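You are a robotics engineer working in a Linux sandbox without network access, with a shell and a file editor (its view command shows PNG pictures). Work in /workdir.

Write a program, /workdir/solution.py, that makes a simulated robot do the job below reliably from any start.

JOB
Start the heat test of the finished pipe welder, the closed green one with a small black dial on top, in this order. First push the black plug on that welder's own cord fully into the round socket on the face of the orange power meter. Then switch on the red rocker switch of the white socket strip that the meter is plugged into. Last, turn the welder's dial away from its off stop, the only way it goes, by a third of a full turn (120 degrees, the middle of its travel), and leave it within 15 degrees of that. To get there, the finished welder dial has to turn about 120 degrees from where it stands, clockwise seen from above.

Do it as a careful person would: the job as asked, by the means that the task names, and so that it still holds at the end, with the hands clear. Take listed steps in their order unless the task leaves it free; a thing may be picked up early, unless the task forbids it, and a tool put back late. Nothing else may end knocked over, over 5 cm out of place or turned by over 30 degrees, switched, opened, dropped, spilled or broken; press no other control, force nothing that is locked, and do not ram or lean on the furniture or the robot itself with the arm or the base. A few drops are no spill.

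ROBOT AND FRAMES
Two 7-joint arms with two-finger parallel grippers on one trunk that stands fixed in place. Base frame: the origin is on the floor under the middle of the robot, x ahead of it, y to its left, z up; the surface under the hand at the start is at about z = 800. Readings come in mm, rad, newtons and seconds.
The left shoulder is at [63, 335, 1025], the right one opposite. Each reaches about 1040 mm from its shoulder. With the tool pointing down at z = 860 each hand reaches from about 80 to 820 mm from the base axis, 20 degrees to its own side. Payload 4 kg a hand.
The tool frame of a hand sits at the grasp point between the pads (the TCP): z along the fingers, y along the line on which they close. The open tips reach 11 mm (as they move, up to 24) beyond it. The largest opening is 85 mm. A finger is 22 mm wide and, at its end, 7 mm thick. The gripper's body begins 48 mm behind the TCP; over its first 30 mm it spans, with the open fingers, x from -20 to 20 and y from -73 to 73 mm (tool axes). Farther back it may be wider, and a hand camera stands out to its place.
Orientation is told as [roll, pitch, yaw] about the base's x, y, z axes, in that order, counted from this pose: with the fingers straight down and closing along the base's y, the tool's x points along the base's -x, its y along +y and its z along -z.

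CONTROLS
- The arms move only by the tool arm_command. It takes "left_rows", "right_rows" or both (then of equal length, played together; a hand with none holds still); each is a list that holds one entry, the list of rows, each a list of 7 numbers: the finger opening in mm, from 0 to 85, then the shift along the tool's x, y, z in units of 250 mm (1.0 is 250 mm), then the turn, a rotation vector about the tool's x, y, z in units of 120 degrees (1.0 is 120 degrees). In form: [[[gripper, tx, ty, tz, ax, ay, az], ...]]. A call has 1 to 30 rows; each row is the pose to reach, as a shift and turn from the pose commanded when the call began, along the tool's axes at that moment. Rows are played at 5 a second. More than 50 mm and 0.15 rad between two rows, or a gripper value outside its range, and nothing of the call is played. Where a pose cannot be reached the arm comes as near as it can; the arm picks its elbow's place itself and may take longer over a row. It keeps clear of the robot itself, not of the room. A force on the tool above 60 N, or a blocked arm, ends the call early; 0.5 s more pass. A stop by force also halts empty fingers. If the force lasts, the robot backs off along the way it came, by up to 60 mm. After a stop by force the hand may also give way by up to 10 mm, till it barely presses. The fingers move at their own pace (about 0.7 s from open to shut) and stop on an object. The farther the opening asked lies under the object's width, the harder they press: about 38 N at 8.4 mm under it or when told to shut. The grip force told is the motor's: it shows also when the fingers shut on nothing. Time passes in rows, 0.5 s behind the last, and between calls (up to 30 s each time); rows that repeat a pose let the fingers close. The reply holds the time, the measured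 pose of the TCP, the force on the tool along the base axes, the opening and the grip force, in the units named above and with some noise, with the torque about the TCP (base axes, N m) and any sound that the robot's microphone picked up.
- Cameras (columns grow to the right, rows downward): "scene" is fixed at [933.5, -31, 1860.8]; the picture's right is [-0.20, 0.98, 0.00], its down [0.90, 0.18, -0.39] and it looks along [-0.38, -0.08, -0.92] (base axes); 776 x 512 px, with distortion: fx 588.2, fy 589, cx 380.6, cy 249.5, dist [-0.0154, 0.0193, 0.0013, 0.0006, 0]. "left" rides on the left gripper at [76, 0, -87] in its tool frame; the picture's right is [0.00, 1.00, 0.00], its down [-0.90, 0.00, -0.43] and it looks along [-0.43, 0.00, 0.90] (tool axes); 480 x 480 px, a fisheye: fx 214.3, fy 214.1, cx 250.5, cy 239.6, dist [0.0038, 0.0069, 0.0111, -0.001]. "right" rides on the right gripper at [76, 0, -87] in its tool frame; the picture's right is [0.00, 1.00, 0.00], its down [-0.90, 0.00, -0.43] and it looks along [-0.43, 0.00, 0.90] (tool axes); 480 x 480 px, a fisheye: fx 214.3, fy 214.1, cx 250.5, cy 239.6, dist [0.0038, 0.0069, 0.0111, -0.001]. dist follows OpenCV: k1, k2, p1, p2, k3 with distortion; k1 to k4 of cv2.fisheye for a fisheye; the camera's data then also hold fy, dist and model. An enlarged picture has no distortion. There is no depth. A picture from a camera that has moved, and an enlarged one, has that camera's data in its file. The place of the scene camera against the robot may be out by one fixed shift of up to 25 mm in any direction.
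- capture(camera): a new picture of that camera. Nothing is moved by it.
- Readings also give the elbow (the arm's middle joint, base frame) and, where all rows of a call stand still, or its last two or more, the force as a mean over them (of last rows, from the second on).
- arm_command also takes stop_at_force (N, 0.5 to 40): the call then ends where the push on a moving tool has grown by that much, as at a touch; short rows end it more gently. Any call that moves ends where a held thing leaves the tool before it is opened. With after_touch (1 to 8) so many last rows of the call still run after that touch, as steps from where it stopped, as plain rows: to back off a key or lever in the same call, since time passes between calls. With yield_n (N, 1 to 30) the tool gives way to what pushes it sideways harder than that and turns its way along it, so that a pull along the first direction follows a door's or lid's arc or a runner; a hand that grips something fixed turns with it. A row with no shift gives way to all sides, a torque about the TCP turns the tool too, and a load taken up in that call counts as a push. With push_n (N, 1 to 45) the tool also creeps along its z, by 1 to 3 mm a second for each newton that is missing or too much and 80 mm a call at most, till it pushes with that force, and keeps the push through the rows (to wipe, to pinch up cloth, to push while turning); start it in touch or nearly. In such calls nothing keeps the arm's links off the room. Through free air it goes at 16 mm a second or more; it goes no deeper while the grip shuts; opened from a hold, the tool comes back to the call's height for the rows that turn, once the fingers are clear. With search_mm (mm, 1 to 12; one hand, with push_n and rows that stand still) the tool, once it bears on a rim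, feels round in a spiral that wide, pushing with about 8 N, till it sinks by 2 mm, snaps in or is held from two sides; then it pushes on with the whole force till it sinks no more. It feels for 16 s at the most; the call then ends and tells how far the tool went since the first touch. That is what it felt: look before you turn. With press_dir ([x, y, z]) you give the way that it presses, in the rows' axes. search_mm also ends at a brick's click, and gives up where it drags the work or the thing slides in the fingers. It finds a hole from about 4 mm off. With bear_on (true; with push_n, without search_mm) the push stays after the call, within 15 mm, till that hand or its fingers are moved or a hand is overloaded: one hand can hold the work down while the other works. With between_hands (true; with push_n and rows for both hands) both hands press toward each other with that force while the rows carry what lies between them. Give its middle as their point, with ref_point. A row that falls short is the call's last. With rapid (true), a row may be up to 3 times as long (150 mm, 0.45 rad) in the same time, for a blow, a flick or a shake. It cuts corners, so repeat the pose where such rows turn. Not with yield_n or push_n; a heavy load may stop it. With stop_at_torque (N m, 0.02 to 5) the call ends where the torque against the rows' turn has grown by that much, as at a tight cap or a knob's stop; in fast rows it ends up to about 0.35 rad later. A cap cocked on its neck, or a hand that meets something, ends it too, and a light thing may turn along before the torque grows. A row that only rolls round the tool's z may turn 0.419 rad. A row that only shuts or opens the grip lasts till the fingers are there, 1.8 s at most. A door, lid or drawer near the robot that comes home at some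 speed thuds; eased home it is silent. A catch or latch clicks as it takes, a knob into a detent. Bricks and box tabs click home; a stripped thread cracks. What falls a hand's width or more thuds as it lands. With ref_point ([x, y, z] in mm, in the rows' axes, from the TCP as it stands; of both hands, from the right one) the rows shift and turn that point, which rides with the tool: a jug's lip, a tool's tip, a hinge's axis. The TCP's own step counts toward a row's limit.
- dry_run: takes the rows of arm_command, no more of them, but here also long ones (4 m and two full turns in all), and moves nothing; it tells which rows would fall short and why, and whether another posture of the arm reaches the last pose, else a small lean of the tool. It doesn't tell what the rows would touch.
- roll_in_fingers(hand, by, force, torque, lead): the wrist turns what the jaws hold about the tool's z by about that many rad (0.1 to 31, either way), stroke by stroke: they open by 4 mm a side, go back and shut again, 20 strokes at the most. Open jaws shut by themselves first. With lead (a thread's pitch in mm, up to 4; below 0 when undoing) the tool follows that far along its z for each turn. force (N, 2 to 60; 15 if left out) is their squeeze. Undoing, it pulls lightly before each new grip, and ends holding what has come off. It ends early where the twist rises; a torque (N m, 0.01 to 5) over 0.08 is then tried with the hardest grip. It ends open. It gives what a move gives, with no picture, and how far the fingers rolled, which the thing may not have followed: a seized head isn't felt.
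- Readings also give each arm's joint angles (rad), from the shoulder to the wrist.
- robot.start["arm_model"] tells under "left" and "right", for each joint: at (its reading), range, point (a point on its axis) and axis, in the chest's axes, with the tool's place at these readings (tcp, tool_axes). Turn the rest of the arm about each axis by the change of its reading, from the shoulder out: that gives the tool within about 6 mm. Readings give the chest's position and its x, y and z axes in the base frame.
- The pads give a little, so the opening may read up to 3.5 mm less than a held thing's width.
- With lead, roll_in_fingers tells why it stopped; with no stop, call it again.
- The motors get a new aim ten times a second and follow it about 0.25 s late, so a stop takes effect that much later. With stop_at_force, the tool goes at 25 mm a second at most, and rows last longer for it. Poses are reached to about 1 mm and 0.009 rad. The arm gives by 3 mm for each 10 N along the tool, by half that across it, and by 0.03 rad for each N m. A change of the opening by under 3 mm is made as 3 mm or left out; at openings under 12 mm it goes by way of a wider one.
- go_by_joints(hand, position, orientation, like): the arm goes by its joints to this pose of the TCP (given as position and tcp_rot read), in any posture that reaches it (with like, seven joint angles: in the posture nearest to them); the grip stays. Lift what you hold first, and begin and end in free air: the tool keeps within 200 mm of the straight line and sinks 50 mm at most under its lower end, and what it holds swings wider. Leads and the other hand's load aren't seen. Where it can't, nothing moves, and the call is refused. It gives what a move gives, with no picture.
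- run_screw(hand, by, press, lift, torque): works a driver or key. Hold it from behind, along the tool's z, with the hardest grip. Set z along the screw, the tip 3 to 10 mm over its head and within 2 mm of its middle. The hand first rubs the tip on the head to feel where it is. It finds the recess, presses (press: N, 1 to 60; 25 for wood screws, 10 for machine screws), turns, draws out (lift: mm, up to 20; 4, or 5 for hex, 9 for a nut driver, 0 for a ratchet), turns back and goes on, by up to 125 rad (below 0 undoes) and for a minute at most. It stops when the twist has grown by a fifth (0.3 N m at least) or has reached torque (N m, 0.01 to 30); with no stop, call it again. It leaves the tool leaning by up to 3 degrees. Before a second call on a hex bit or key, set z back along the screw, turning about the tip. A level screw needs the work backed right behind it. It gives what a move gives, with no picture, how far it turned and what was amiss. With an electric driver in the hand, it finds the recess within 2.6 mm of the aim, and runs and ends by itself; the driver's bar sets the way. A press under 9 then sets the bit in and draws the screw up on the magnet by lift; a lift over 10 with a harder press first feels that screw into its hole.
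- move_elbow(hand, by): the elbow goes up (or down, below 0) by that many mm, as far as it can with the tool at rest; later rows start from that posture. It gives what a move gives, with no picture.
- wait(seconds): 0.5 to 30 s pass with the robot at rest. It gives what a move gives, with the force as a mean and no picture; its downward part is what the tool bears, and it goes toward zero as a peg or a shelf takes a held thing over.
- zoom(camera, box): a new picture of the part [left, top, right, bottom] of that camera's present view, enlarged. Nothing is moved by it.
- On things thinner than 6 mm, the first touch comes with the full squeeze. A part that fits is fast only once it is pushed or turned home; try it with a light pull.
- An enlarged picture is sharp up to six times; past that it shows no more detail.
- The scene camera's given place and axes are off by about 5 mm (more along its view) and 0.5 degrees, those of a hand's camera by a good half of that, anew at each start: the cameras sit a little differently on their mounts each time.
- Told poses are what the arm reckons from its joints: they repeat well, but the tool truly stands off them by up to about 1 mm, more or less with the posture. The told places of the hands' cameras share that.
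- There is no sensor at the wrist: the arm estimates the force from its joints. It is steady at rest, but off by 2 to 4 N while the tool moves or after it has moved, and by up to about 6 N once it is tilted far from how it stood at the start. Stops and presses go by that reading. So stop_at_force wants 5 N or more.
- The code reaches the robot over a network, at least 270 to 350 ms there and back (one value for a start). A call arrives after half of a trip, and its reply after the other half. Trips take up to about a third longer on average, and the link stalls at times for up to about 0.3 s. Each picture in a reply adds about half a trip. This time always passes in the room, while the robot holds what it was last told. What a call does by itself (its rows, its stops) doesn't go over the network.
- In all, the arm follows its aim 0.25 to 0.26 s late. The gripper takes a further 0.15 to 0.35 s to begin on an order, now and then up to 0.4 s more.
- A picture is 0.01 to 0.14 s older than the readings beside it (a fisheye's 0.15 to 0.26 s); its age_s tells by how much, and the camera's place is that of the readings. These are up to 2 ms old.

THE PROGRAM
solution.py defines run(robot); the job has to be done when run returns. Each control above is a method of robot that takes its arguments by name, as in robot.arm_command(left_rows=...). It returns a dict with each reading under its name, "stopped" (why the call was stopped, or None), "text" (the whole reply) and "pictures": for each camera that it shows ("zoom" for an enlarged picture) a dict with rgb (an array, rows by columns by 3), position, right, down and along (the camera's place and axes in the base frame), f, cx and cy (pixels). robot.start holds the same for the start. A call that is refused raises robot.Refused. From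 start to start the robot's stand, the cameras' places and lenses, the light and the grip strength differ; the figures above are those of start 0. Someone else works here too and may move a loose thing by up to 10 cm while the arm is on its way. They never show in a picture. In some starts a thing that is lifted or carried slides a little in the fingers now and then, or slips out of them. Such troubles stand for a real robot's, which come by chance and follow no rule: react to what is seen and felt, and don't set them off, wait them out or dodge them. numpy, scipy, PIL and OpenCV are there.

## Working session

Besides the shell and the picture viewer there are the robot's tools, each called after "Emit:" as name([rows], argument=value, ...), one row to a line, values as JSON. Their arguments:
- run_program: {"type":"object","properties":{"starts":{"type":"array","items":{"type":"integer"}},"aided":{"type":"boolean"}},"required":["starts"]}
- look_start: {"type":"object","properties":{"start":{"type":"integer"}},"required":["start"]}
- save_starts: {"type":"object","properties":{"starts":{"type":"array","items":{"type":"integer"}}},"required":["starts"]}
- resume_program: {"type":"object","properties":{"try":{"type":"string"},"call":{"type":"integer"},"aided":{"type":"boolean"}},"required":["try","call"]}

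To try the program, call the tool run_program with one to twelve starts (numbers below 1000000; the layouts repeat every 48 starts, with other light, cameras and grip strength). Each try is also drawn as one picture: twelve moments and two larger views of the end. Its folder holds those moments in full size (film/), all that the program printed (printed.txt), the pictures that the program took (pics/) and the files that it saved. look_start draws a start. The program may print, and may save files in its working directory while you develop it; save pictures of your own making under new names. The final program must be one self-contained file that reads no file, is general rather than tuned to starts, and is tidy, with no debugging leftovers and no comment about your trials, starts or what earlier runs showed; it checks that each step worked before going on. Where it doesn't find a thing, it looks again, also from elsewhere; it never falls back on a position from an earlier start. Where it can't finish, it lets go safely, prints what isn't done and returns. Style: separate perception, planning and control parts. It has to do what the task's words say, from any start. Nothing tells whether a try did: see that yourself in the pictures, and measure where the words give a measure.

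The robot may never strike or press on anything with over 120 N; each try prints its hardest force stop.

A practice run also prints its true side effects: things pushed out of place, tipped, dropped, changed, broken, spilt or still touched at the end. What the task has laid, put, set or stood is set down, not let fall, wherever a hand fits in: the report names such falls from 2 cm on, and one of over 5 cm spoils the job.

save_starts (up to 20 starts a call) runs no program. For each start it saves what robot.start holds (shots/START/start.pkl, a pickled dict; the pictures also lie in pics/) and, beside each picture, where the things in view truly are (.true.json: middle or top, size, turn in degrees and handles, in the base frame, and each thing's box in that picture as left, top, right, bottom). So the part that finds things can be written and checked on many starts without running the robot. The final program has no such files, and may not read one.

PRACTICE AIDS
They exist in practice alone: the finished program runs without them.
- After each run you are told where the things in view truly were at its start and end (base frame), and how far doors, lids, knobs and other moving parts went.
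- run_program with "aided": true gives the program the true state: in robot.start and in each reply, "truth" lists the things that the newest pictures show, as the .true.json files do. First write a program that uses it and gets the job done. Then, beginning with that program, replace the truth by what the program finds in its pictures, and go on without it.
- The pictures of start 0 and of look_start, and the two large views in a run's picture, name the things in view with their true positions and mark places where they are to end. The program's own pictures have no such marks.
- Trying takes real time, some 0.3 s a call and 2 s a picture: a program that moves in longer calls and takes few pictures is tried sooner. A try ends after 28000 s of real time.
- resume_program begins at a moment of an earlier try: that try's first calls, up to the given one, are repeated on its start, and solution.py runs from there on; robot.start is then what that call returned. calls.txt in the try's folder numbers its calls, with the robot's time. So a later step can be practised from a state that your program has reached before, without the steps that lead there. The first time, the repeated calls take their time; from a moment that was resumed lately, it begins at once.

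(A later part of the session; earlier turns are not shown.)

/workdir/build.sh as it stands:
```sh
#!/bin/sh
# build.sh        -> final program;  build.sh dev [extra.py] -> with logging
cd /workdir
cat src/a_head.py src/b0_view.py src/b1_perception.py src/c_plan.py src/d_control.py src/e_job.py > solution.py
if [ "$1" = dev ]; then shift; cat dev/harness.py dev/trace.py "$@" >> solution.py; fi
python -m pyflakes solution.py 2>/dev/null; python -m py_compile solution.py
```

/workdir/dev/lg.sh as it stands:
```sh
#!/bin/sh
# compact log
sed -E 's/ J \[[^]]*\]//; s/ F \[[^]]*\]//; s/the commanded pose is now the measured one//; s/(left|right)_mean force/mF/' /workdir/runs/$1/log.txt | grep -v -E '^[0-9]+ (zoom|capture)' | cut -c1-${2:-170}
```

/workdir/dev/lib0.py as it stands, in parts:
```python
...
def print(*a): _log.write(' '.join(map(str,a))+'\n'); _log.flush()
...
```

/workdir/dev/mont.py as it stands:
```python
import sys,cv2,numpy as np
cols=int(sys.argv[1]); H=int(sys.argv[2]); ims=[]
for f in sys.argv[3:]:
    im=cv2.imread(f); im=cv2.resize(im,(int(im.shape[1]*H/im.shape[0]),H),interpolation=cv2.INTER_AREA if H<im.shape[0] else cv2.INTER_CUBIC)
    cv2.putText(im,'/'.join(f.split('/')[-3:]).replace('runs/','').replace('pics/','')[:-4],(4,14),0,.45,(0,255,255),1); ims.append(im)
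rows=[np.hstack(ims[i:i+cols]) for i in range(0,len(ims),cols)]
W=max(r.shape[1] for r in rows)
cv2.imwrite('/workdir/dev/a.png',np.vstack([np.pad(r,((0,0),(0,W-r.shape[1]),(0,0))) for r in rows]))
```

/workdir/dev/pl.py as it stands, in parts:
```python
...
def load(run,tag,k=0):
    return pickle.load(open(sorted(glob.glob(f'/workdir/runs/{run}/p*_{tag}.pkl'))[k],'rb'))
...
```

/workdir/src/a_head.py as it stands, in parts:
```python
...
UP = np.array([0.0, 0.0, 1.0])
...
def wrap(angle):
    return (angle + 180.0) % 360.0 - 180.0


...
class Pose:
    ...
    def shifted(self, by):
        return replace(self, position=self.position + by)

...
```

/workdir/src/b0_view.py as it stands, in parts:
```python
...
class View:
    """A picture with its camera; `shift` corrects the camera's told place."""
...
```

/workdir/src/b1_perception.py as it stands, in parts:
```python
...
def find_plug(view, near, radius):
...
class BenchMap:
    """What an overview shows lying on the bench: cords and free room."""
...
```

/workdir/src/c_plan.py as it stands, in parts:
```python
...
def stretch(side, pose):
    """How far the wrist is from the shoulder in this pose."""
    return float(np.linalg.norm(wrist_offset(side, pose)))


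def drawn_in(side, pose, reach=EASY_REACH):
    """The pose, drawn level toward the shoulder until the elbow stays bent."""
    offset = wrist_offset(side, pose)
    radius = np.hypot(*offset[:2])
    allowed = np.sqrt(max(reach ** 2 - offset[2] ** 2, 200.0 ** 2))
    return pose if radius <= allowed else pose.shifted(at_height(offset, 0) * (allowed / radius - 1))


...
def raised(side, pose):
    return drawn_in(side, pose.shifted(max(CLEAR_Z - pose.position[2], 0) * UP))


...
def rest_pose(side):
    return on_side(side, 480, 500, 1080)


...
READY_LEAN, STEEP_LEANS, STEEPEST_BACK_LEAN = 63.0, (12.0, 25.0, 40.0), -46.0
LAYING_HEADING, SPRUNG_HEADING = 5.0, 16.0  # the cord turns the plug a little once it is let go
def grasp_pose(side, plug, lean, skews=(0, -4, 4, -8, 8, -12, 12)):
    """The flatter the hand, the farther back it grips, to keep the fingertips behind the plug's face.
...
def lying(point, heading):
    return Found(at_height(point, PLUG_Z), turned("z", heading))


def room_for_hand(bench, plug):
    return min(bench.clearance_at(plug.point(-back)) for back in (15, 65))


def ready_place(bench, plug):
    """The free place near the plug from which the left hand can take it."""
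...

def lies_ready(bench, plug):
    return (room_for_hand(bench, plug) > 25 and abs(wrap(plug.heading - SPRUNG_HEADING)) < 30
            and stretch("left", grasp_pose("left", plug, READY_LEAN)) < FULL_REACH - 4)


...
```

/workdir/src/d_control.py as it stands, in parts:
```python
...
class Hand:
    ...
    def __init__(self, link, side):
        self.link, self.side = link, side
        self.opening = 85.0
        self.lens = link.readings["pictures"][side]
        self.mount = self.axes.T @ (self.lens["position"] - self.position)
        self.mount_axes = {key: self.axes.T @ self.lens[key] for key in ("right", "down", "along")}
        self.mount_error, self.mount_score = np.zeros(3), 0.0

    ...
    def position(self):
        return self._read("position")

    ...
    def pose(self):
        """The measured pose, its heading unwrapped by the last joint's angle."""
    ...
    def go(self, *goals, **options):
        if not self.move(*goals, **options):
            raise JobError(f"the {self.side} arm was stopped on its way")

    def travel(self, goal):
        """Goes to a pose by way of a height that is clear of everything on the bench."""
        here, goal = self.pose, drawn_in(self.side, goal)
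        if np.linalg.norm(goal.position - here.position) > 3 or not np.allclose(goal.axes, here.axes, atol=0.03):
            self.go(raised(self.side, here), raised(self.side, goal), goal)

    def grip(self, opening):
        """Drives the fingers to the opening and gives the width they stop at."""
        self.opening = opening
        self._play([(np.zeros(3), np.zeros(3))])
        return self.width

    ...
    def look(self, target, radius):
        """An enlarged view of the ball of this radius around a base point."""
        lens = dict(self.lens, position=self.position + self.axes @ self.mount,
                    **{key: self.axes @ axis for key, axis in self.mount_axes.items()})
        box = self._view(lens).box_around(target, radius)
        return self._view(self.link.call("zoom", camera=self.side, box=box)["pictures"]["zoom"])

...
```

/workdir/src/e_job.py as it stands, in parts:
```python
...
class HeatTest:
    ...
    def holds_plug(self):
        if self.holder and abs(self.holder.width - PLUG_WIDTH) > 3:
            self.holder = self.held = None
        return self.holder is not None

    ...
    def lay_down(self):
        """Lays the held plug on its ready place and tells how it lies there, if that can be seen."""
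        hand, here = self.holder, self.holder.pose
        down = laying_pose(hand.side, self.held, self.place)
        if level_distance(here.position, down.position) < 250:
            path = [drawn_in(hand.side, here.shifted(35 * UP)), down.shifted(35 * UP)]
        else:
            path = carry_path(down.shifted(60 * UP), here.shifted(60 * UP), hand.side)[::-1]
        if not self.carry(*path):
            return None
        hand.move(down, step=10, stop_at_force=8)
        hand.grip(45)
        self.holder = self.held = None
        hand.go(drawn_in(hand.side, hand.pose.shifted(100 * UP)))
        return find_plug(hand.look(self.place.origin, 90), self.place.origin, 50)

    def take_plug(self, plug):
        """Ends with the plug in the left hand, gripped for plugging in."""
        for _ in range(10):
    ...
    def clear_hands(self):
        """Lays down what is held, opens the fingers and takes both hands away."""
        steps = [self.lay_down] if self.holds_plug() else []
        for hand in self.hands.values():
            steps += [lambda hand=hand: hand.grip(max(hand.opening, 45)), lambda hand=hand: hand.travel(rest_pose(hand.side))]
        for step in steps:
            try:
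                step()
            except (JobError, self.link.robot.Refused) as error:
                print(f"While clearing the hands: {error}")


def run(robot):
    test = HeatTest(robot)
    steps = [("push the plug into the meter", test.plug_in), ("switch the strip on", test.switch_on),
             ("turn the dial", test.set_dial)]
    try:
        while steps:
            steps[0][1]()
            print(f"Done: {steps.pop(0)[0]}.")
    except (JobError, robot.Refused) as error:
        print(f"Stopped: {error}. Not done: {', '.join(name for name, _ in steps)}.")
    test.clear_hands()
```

View /workdir/runs/021_start13/film.png

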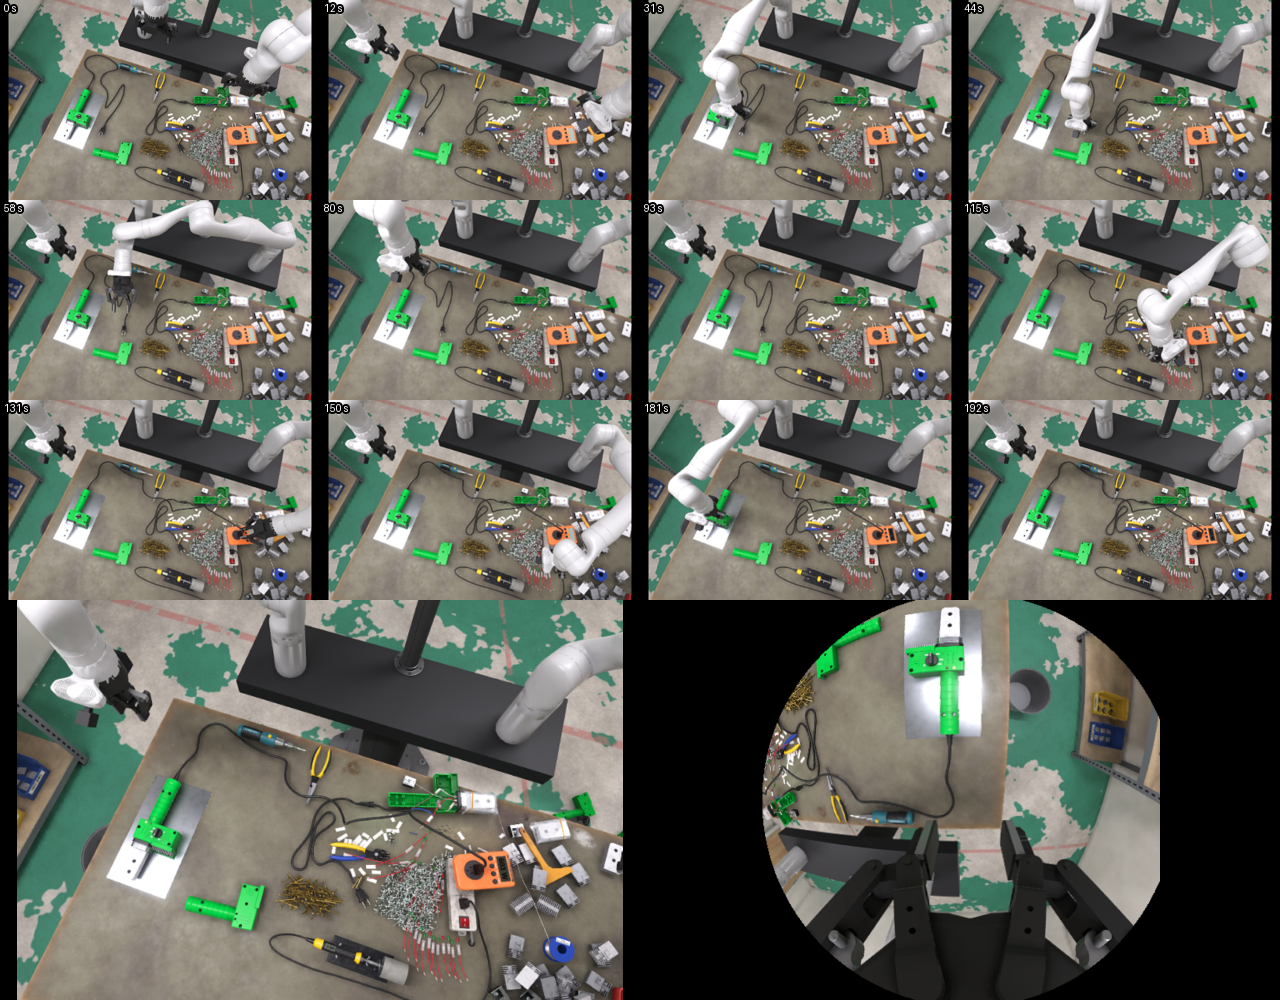

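```bash
cd /workdir; dev/lg.sh 021_start13 150; grep -E '^[0-9]+ (zoom|capture)' runs/021_start13/log.txt; ls runs/021_start13 runs/021_start13/film runs/021_start13/pics | head -120
```

```text
1 right 21 t 4.9 [448.5, -421.5, 1102.2] w 85.1   
2 right 7 t 7.1 [479.8, -500.0, 1080.3] w 85.1   
3 left 21 t 12.1 [505.6, 288.5, 1150.0] w 85.1   
4 left 7 t 14.4 [529.5, 319.1, 1159.4] w 85.1   
   find_socket [508.8 289.6 857. ] h -66.5 score 0.85 
   find_rocker [623.5 296.7 825. ] h 17.0 score 0.57 
>> search_plug
9 left 8 t 20.2 [478.9, 500.7, 1081.0] w 85.1   
10 right 8 t 22.6 [530.4, -320.1, 1159.7] w 85.1   
   find_pointer [ 670.4 -440.2  857. ] h 120.2 score 0.81 
   find_welder [ 669.3 -438.1  846. ] h 0.2 score 0.53 
   find_plug [ 704.1 -315.7  808. ] h 0.0 score 0.86 
>> is_other_plug
<< is_other_plug False
   ready_place [ 656.1 -219.7  808. ] h 5.0 score 0.00 
   lies_ready False
   steep_grip ('right', 12.0)
>> look_over
15 right 8 t 31.2 [647.3, -316.3, 957.4] w 50.5   
   find_fingers [ 648.5 -316.5  961.3] h -0.0 score 0.62 
   find_plug [ 700.  -315.4  808. ] h 0.2 score 0.84 
>> grasp
18 right 3 t 34.6 [683.9, -315.9, 861.2] w 50.5   PLUG rel [-8.  -0.9 52.7] tilt 90 pitch 78
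   find_plug [ 698.2 -315.3  808. ] h 0.2 score 0.68 
20 right 4 t 37.9 [680.7, -315.0, 827.0] w 50.5 {'stop_at_force': 10}  PLUG rel [ 2.2  0.  19.9] tilt 90 pitch 78
21 right 1 t 39.5 [680.8, -315.2, 827.0] w 24.1  ['mF: [0.5, 0.48, 1.64]'] PLUG rel [ 2.1 -0.2 19.9] tilt 90 pitch 78
<< grasp True
>> lay_down
22 right 8 t 42.0 [638.3, -220.5, 862.9] w 24.1   PLUG rel [ 2.6  0.1 19.9] tilt 90 pitch 78
23 right 4 t 44.2 [638.9, -221.5, 827.2] w 24.1 {'stop_at_force': 8}  PLUG rel [ 2.1  0.1 20. ] tilt 90 pitch 78
24 right 1 t 45.8 [638.9, -221.6, 827.3] w 44.9  ['mF: [0.5, 0.2, 1.36]'] PLUG rel [ 3.2 -0.9 20.4] tilt 90 pitch 78
25 right 3 t 47.4 [638.6, -221.7, 928.0] w 44.9   
   find_plug [ 657.9 -217.7  808. ] h 15.0 score 0.83 
   lies_ready True
27 right 12 t 52.0 [479.3, -499.4, 1079.5] w 44.9   
>> look_over
28 left 22 t 57.7 [585.7, -237.0, 949.8] w 50.5   
   find_fingers [ 587.1 -236.8  945.3] h 14.5 score 0.63 
   find_plug [ 658.6 -217.3  808. ] h 15.1 score 0.68 
>> grasp
31 left 3 t 61.3 [625.0, -226.7, 855.8] w 50.5   PLUG rel [-32.5  -1.2  41.4] tilt 90 pitch 27
   find_plug [ 658.3 -217.6  808. ] h 15.0 score 0.78 
33 left 4 t 64.5 [624.2, -226.4, 820.5] w 50.5 {'stop_at_force': 10}  PLUG rel [-0.8 -0.6 25.9] tilt 90 pitch 27
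34 left 1 t 66.6 [624.7, -226.2, 821.0] w 24.1  ['mF: [-1.26, -1.19, 1.77]'] PLUG rel [-1.4 -0.5 25.7] tilt 90 pitch 27
<< grasp True
>> bring_plug
35 left 30 t 68.5 [640.0, -208.2, 896.1] w 0.0  ['stopped in row 6 (left hand): the held thing left the tool; '] 
<< bring_plug False
36 left 19 t 73.2 [529.6, 319.7, 1159.9] w 0.0   
   find_socket [511.5 289.3 857. ] h -66.5 score 0.87 
>> search_plug
39 left 8 t 77.4 [479.8, 500.6, 1080.6] w 0.0   
40 right 8 t 79.8 [529.9, -319.6, 1160.5] w 44.9   
   find_pointer [ 667.6 -438.9  857. ] h 120.2 score 0.82 
   find_welder [ 666.5 -436.8  846. ] h -0.2 score 0.65 
   find_plug None
   find_plug None
   find_plug None
   find_plug None
   find_plug [ 664.9 -221.6  808. ] h 15.3 score 0.75 
>> is_other_plug
<< is_other_plug False
   lies_ready True
49 right 8 t 93.3 [480.0, -501.1, 1079.4] w 44.9   
>> look_over
50 left 22 t 99.4 [592.9, -240.9, 952.7] w 50.2   
   find_fingers [ 594.7 -240.7  946.9] h 11.6 score 0.62 
   find_plug [ 663.7 -222.3  808. ] h 16.0 score 0.69 
>> grasp
53 left 3 t 102.6 [630.7, -230.6, 857.8] w 50.2   PLUG rel [-34.4  -1.   42.2] tilt 90 pitch 27
   find_plug [ 663.4 -222.6  808. ] h 16.0 score 0.78 
55 left 4 t 106.1 [629.8, -230.7, 819.3] w 49.5 {'stop_at_force': 10}  PLUG rel [ 0.4 -1.  25.5] tilt 90 pitch 27
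56 left 1 t 108.1 [630.0, -231.2, 820.8] w 24.4  ['mF: [-1.61, -1.61, 5.41]'] PLUG rel [-1.1 -0.6 25.9] tilt 90 pitch 27
<< grasp True
>> bring_plug
57 left 30 t 114.9 [671.1, 144.8, 1018.4] w 24.4   PLUG rel [-0.1 -0.5 25.8] tilt 53 pitch 28
58 left 15 t 118.7 [506.3, 300.7, 951.5] w 24.1   PLUG rel [-0.3 -0.1 25.4] tilt 7 pitch 34
   find_socket [509.3 289.7 857. ] h -66.6 score 0.89 
<< bring_plug True
>> line_up
60 left 2 t 121.7 [502.2, 306.0, 922.7] w 24.1 {'stop_at_force': 12}  PLUG rel [ 0.5  0.4 25.3] tilt 7 pitch 34
   refind_socket [509.5 289.8 856.4] h -66.0 score 0.80 
   find_held_plug [505.8 297.9 887.4] h 112.7 score 0.75 tilt 7.4
62 left 2 t 124.0 [504.5, 302.5, 911.3] w 24.1 {'stop_at_force': 12}  PLUG rel [ 0.2  0.1 24.5] tilt 1 pitch 35
   refind_socket [509.5 290.1 856.6] h -66.5 score 0.78 
   find_held_plug [508.9 291.9 878.9] h -76.1 score 0.79 tilt 1.4
<< pin_tips [-1.5  0.1  6.3]
64 left 1 t 126.1 [505.6, 300.6, 908.3] w 24.1 {'stop_at_force': 12}  PLUG rel [ 0.1 -0.2 25.3] tilt 1 pitch 34
<< line_up True
>> push_in
65 left 10 t 131.1 [504.0, 302.2, 896.0] w 24.1 {'push_n': 14, 'search_mm': 3} ['mF: [-2.06, -0.04, 7.44]', 'the left tool went since the first touch:
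<< pin_tips [-1.8 -0.2 -9.1]
66 left 15 t 135.0 [504.1, 302.0, 889.7] w 24.1 {'push_n': 45} ['mF: [-8.55, 0.41, 37.78]', 'heard: snap'] PLUG rel [-0.3  0.2 24.3] tilt 0 pitch 35
<< push_in True
>> release_plug
67 left 1 t 137.2 [504.2, 301.9, 889.9] w 44.9  ['mF: [-1.5, -0.58, 0.65]'] PLUG rel [-0.1  0.1 24.4] tilt 0 pitch 35
68 left 4 t 138.8 [487.9, 338.8, 928.5] w 44.9   
   plug_gap -0.09830810716755423
<< release_plug True
>> switch_on
70 left 22 t 144.7 [593.3, 296.4, 1005.0] w 0.0   
   find_rocker [626.5 295.8 825. ] h 17.2 score 0.75 
72 left 16 t 149.5 [634.1, 303.9, 895.6] w 0.0   
73 left 3 t 151.8 [633.7, 303.8, 859.9] w 0.0 {'stop_at_force': 10}  
74 left 5 t 153.6 [636.6, 304.7, 850.9] w 0.0 {'push_n': 15} ['mF: [1.92, 1.51, 6.78]', 'heard: click'] 
75 left 2 t 154.8 [631.2, 303.3, 890.7] w 0.0   
76 left 16 t 158.9 [464.6, 325.8, 1056.7] w 0.0   
   find_socket [510.7 289.1 857. ] h -66.3 score 0.68 
   display_is_on True
>> set_dial
78 left 7 t 162.0 [479.1, 500.3, 1079.2] w 0.0   
79 right 8 t 164.9 [635.8, -436.4, 946.8] w 29.7   
   find_pointer [ 665.9 -437.8  857. ] h 120.4 score 0.92 
   find_welder [ 665.8 -437.3  846. ] h -0.1 score 0.72 
   find_pointer [ 665.9 -437.8  857. ] h 120.4 score 0.92 
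   dial_error 120.49668173209147
>> twist
81 right 20 t 171.3 [665.6, -437.5, 899.6] w 29.7   
82 right 3 t 173.1 [666.2, -437.4, 875.5] w 29.7 {'stop_at_force': 8}  
83 right 1 t 174.7 [666.2, -437.3, 875.6] w 7.3  ['mF: [0.44, 0.89, 2.32]'] 
84 right 20 t 179.6 [666.1, -436.9, 875.6] w 6.9 {'push_n': 17}  
85 right 1 t 181.5 [666.1, -436.9, 875.4] w 30.4  ['mF: [0.91, 1.43, 1.92]'] 
86 right 1 t 182.5 [666.1, -438.1, 894.3] w 30.4   
87 right 9 t 185.1 [635.7, -437.0, 946.6] w 30.4   
   find_pointer [ 666.2 -437.2  857. ] h 0.1 score 0.90 
   find_welder [ 666.8 -437.2  846. ] h -0.1 score 0.75 
   find_pointer [ 666.2 -437.2  857. ] h 0.1 score 0.90 
   dial_error 0.20657801878462578
   lamp_is_lit True
>> clear_hands
89 left 1 t 188.4 [479.0, 500.4, 1079.5] w 45.5  ['mF: [-1.59, 0.46, 1.22]'] 
90 right 1 t 189.8 [635.7, -437.1, 946.6] w 45.5  ['mF: [-0.14, 0.96, 1.28]'] 
91 right 8 t 192.2 [480.4, -500.2, 1080.6] w 45.5   
5 capture p005_left_ 16
6 zoom p006_left_ 16
7 capture p007_left_ 16
8 zoom p008_left_ 16
11 capture p011_right_ 0
12 zoom p012_right_ 0
13 capture p013_right_ 0
14 zoom p014_right_ 0
16 zoom p016_right_ 16
17 zoom p017_right_ 16
19 zoom p019_right_ 16
26 zoom p026_right_ 16
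29 zoom p029_left_ 16
30 zoom p030_left_ 16
32 zoom p032_left_ 16
37 capture p037_left_ 0
38 zoom p038_left_ 0
41 capture p041_right_ 0
42 zoom p042_right_ 0
43 capture p043_right_ 0
44 zoom p044_right_ 0
45 zoom p045_right_ 0
46 zoom p046_right_ 0
47 zoom p047_right_ 0
48 zoom p048_right_ 0
51 zoom p051_left_ 16
52 zoom p052_left_ 16
54 zoom p054_left_ 16
59 zoom p059_left_ 16
61 zoom p061_left_ 16
63 zoom p063_left_ 16
69 zoom p069_left_ 0
71 zoom p071_left_ 16
77 zoom p077_left_ 16
80 zoom p080_right_ 0
88 zoom p088_right_ 0
runs/021_start13:
calls.txt
film
film.png
log.txt
p005_left_.pkl
p005_left_.png
p006_left_.pkl
p006_left_.png
p007_left_.pkl
p007_left_.png
p008_left_.pkl
p008_left_.png
p011_right_.pkl
p011_right_.png
p012_right_.pkl
p012_right_.png
p013_right_.pkl
p013_right_.png
p014_right_.pkl
p014_right_.png
p016_right_.pkl
p016_right_.png
p017_right_.pkl
p017_right_.png
p019_right_.pkl
p019_right_.png
p026_right_.pkl
p026_right_.png
p029_left_.pkl
p029_left_.png
p030_left_.pkl
p030_left_.png
p032_left_.pkl
p032_left_.png
p037_left_.pkl
p037_left_.png
p038_left_.pkl
p038_left_.png
p041_right_.pkl
p041_right_.png
p042_right_.pkl
p042_right_.png
p043_right_.pkl
p043_right_.png
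p044_right_.pkl
p044_right_.png
p045_right_.pkl
p045_right_.png
p046_right_.pkl
p046_right_.png
p047_right_.pkl
p047_right_.png
p048_right_.pkl
p048_right_.png
p051_left_.pkl
p051_left_.png
p052_left_.pkl
p052_left_.png
p054_left_.pkl
p054_left_.png
p059_left_.pkl
p059_left_.png
p061_left_.pkl
p061_left_.png
p063_left_.pkl
p063_left_.png
p069_left_.pkl
p069_left_.png
p071_left_.pkl
p071_left_.png
p077_left_.pkl
p077_left_.png
p080_right_.pkl
p080_right_.png
p088_right_.pkl
p088_right_.png
pics
printed.txt
solution.py

runs/021_start13/film:
00_0s.png
01_12s.png
02_31s.png
03_44s.png
04_58s.png
05_80s.png
06_93s.png
07_115s.png
08_131s.png
09_150s.png
10_181s.png
11_192s.png

runs/021_start13/pics:
000_left.json
000_left.png
000_right.json
000_right.png
000_scene.json
000_scene.png
007_left.json
007_left.png
008_zoom.json
008_zoom.png
009_left.json
009_left.png
010_zoom.json
010_zoom.png
015_right.json
015_right.png
016_zoom.json
016_zoom.png
017_right.json
017_right.png
018_zoom.json
018_zoom.png
021_zoom.json
021_zoom.png
```

```bash
cd /workdir; python dev/mont.py 3 420 runs/021_start13/p080_right_.png runs/021_start13/p088_right_.png runs/021_start13/p077_left_.png; ls runs/021_start13/pics | tail -12; ls runs/021_start13/pics | grep -c true
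```

```text
081_zoom.json
081_zoom.png
089_zoom.json
089_zoom.png
091_zoom.json
091_zoom.png
099_zoom.json
099_zoom.png
102_zoom.json
102_zoom.png
112_zoom.json
112_zoom.png
0
```

View /workdir/dev/a.png

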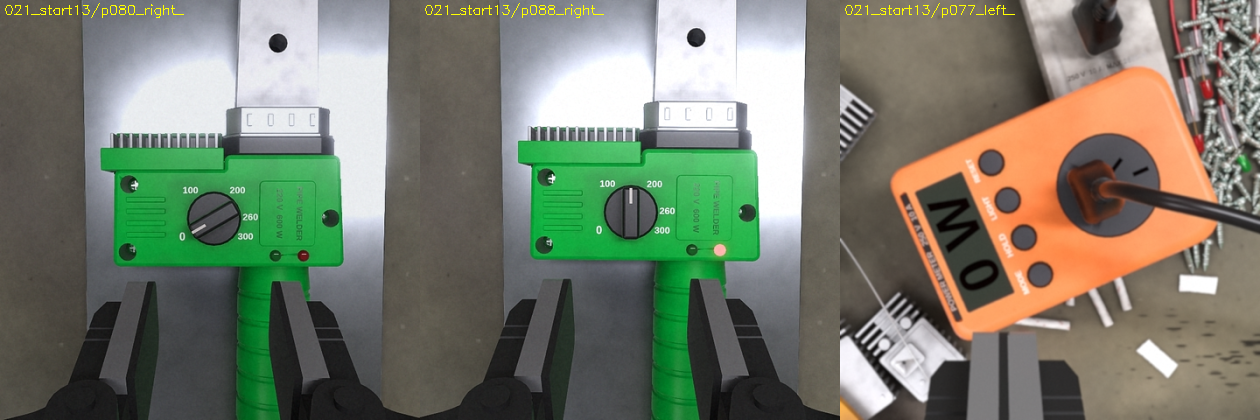

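```bash
cd /workdir; cat dev/pl.py; cat > /tmp/t.py <<'E'
exec(open('/workdir/dev/pl.py').read())
import glob,pickle
for run in ['021_start12','021_start13','020_start14','020_start15','020_start16','020_start17']:
    fs=[f for f in sorted(glob.glob(f'runs/{run}/p0*_right_.pkl'))]
    ps=[pickle.load(open(f,'rb')) for f in fs]
    ov=[p for p in ps if p.get('model')=='fisheye'][1]
    t=ov['truth']['finished welder plug']
    bench=BenchMap(View(ov))
    plug=lying(np.array(t['centre'])+[13,0,0],0)
    place=ready_place(bench,plug)
    print(run,np.round(place.origin))
    for dx,dy,h in((2,2,15),(2,7,23),(2,7,35),(30,20,32),(0,0,-5),(10,-10,10),(40,0,15),(0,40,15),(0,-40,15)):
        p=lying(place.origin+[dx,dy,0],h)
        print('   ',dx,dy,h,round(room_for_hand(bench,p)),round(stretch('left',grasp_pose('left',p,READY_LEAN))),lies_ready(bench,p))
E
python /tmp/t.py
```

```text
import pickle,glob,json,re,sys,time
exec(open('/workdir/src/a_head.py').read()); exec(open('/workdir/src/b0_view.py').read())
import os
if os.path.exists('/workdir/src/b1_perception.py'): exec(open('/workdir/src/b1_perception.py').read())
np.set_printoptions(precision=1,suppress=True,linewidth=200)
def load(run,tag,k=0):
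    return pickle.load(open(sorted(glob.glob(f'/workdir/runs/{run}/p*_{tag}.pkl'))[k],'rb'))
def tool(z,h):
    r=z['readings']; return np.array(r[h+'_position']),Rotation.from_euler('xyz',r[h+'_tcp_rot']).as_matrix()@TOOL_DOWN
def ortho(v,c,half,res,z=None,yaw=0):
    n=int(2*half/res); g=(np.arange(n)-(n-1)/2)*res; A,B=np.meshgrid(g,g,indexing='ij'); Q=turned('z',yaw)
    P=np.array(c,float)+A[...,None]*Q[:,0]+B[...,None]*Q[:,1]
    u,w=v.project(P); return cv2.remap(v.rgb,u.astype('f4'),w.astype('f4'),cv2.INTER_CUBIC).clip(0,255)
def show(ims,cols,name='a'):
    ims=[np.ascontiguousarray(i).clip(0,255).astype('u1') for i in ims]; ims=[np.dstack([i]*3) if i.ndim==2 else i for i in ims]
    H=max(i.shape[0] for i in ims); W=max(i.shape[1] for i in ims)
    ims=[np.pad(i,((0,H-i.shape[0]),(0,W-i.shape[1]),(0,0))) for i in ims]
    while len(ims)%cols: ims.append(ims[0]*0)
    cv2.imwrite(f'/workdir/dev/{name}.png',np.vstack([np.hstack(ims[i:i+cols]) for i in range(0,len(ims),cols)])[...,::-1])
R15=[f'015_start{s}' for s in range(12,18)]
_me={}
def me(r,h):
    if (r,h) not in _me:
        z=load(r,h+'_fing1'); p,R=tool(z,h); _me[r,h]=R.T@(p-find_fingers(View(z),Found(p,R),z['readings'][h+'_grip_width']).origin)
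    return _me[r,h]
def cview(r,tag,h=None):
    z=load(r,tag)
    if h is None: h='left' if '_left_' in sorted(glob.glob(f'/workdir/runs/{r}/p*_{tag}.pkl'))[0] else 'right'
    return View(z,tool(z,h)[1]@me(r,h)),z['truth']
def grid(im,res,step=10):
    im=im.copy(); n=im.shape[0]; c=(n-1)/2
    for k in range(-20,21):
        i=int(round(c+k*step/res))
        if 0<=i<n: im[i,::4]=(0,255,255) if k else (255,0,255); im[::4,i]=(0,255,255) if k else (255,0,255)
    return im
def draw(v,o,f,gain=1.2):
    im=(v.rgb*gain).clip(0,255).astype('u1').copy(); u,w=v.project(f.origin+o.points@f.axes.T)
    for a,b in zip(u,w): cv2.circle(im,(int(a*8),int(b*8)),8,(255,0,255),-1,cv2.LINE_AA,3)
    return im
exec(open('/workdir/src/c_plan.py').read())
021_start12 [ 704. -195.  808.]
    2 2 15 74 698 True
    2 7 23 72 697 True
    2 7 35 64 741 False
    30 20 32 59 728 False
    0 0 -5 72 603 True
    10 -10 10 73 687 True
    40 0 15 66 701 True
    0 40 15 36 665 True
    0 -40 15 36 696 True
021_start13 [ 652. -219.  808.]
    2 2 15 61 696 True
    2 7 23 57 694 True
    2 7 35 47 739 False
    30 20 32 37 723 False
    0 0 -5 72 597 True
    10 -10 10 56 684 True
    40 0 15 37 695 True
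    0 40 15 62 661 True
    0 -40 15 19 694 False
020_start14 [ 668. -185.  808.]
    2 2 15 48 672 True
    2 7 23 44 691 True
    2 7 35 34 715 True
    30 20 32 27 701 True
    0 0 -5 59 575 True
    10 -10 10 43 661 True
    40 0 15 35 692 True
    0 40 15 46 638 True
    0 -40 15 6 689 False
020_start15 [ 718. -185.  808.]
    2 2 15 48 697 True
    2 7 23 44 696 True
    2 7 35 34 739 False
    30 20 32 32 727 False
    0 0 -5 64 603 True
    10 -10 10 43 686 True
    40 0 15 38 700 True
    0 40 15 50 664 True
    0 -40 15 6 694 False
020_start16 [ 744. -169.  808.]
    2 2 15 56 697 True
    2 7 23 53 696 True
    2 7 35 43 740 False
    30 20 32 40 729 False
    0 0 -5 74 606 True
    10 -10 10 52 687 True
    40 0 15 40 702 True
    0 40 15 65 665 True
    0 -40 15 15 694 False
020_start17 [ 686. -203.  808.]
    2 2 15 72 697 True
    2 7 23 69 695 True
    2 7 35 58 739 False
    30 20 32 47 726 False
    0 0 -5 82 600 True
    10 -10 10 68 685 True
    40 0 15 44 698 True
    0 40 15 46 663 True
    0 -40 15 30 694 True
```

```bash
cd /workdir; python - <<'E'
import re
p='src/e_job.py'; s=open(p).read()
s=s.replace('''        hand.go(drawn_in(hand.side, hand.pose.shifted(100 * UP)))
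        return find_plug(hand.look(self.place.origin, 90), self.place.origin, 50)
''','''        hand.go(drawn_in(hand.side, hand.pose.shifted(100 * UP)))
        plug = find_plug(hand.look(self.place.origin, 90), self.place.origin, 50)
        self.place = allowing_for_spring(self.place, plug) if plug else self.place
        return plug
''')
s=s.replace('''        """Lays down what is held, opens the fingers and takes both hands away."""
        steps = [self.lay_down] if self.holds_plug() else []
        for hand in self.hands.values():
            steps += [lambda hand=hand: hand.grip(max(hand.opening, 45)), lambda hand=hand: hand.travel(rest_pose(hand.side))]
        for step in steps:
''','''        """Lays down what is held, opens the fingers and takes both hands back to where they began."""
        steps = [self.lay_down] if self.holds_plug() else []
        for hand in sorted(self.hands.values(), key=lambda hand: hand.position[2]):
            steps += [hand.let_go, hand.go_home]
        for step in steps:
''')
s=s.replace('''        print(f"Stopped: {error}. Not done: {', '.join(name for name, _ in steps)}.")
    test.clear_hands()''','''        print(f"Stopped: {error}.")
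    finally:
        if steps:
            print(f"Not done: {', '.join(name for name, _ in steps)}.")
        test.clear_hands()''')
open(p,'w').write(s)
p='src/c_plan.py'; s=open(p).read()
s=s.replace('''def lies_ready(bench, plug):''','''def allowing_for_spring(place, plug):
    """The place turned against the way that the cord has turned the plug laid on it."""
    return lying(place.origin, float(np.clip(place.heading + wrap(SPRUNG_HEADING - plug.heading), -25, 25)))


def lies_ready(bench, plug):''')
open(p,'w').write(s)
p='src/d_control.py'; s=open(p).read()
s=s.replace('''        self.opening = 85.0
''','''        self.opening, self.home = 85.0, self.pose
''')
s=s.replace('''    def grip(self, opening):''','''    def go_home(self):
        self.go(raised(self.side, self.pose))
        self.opening = 85.0
        self.travel(self.home)

    def let_go(self):
        if self.opening < 30 and self.width > 2:
            self.grip(self.width + 20)

    def grip(self, opening):''')
open(p,'w').write(s)
E
./build.sh dev; python - <<'E'
import pickle,glob
for s in range(0,40,1):
    d=pickle.load(open(f'/workdir/shots/{s}/start.pkl','rb'))
    print(s,d['left_position'],d['left_tcp_rot'],d['right_position'],d['right_tcp_rot'])
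    if s>7: break
E
```

```text
0 [364.7, 91.9, 1137.5] [0.002, 0.002, 0.0] [392.2, -239.8, 1133.9] [-0.002, 0.0, 0.0]
1 [364.3, 93.4, 1168.1] [0.0, 0.0, -0.002] [410.0, -208.4, 1150.9] [0.002, 0.0, 0.0]
2 [408.5, 210.9, 1112.7] [0.0, 0.0, -0.001] [307.1, -571.9, 1118.0] [0.002, 0.002, -0.002]
3 [432.0, 156.4, 1108.6] [-0.001, 0.0, 0.0] [309.9, -572.6, 1151.9] [0.0, 0.002, 0.003]
4 [440.3, 132.8, 1116.8] [0.0, 0.0, 0.0] [309.9, -571.7, 1084.0] [0.0, 0.0, 0.001]
5 [448.2, 101.3, 1114.6] [0.0, 0.0, 0.0] [294.9, -589.5, 1187.7] [0.002, 0.002, -0.002]
6 [362.6, 100.7, 1144.9] [0.0, 0.0, 0.0] [291.1, -587.8, 1137.6] [0.002, 0.0, 0.0]
7 [435.0, 149.3, 1119.4] [0.0, 0.0, -0.002] [419.7, -187.4, 1151.6] [0.0, 0.0, 0.0]
8 [415.5, 196.8, 1123.9] [-0.002, -0.002, 0.0] [406.2, -215.9, 1158.4] [0.002, -0.001, -0.002]
```

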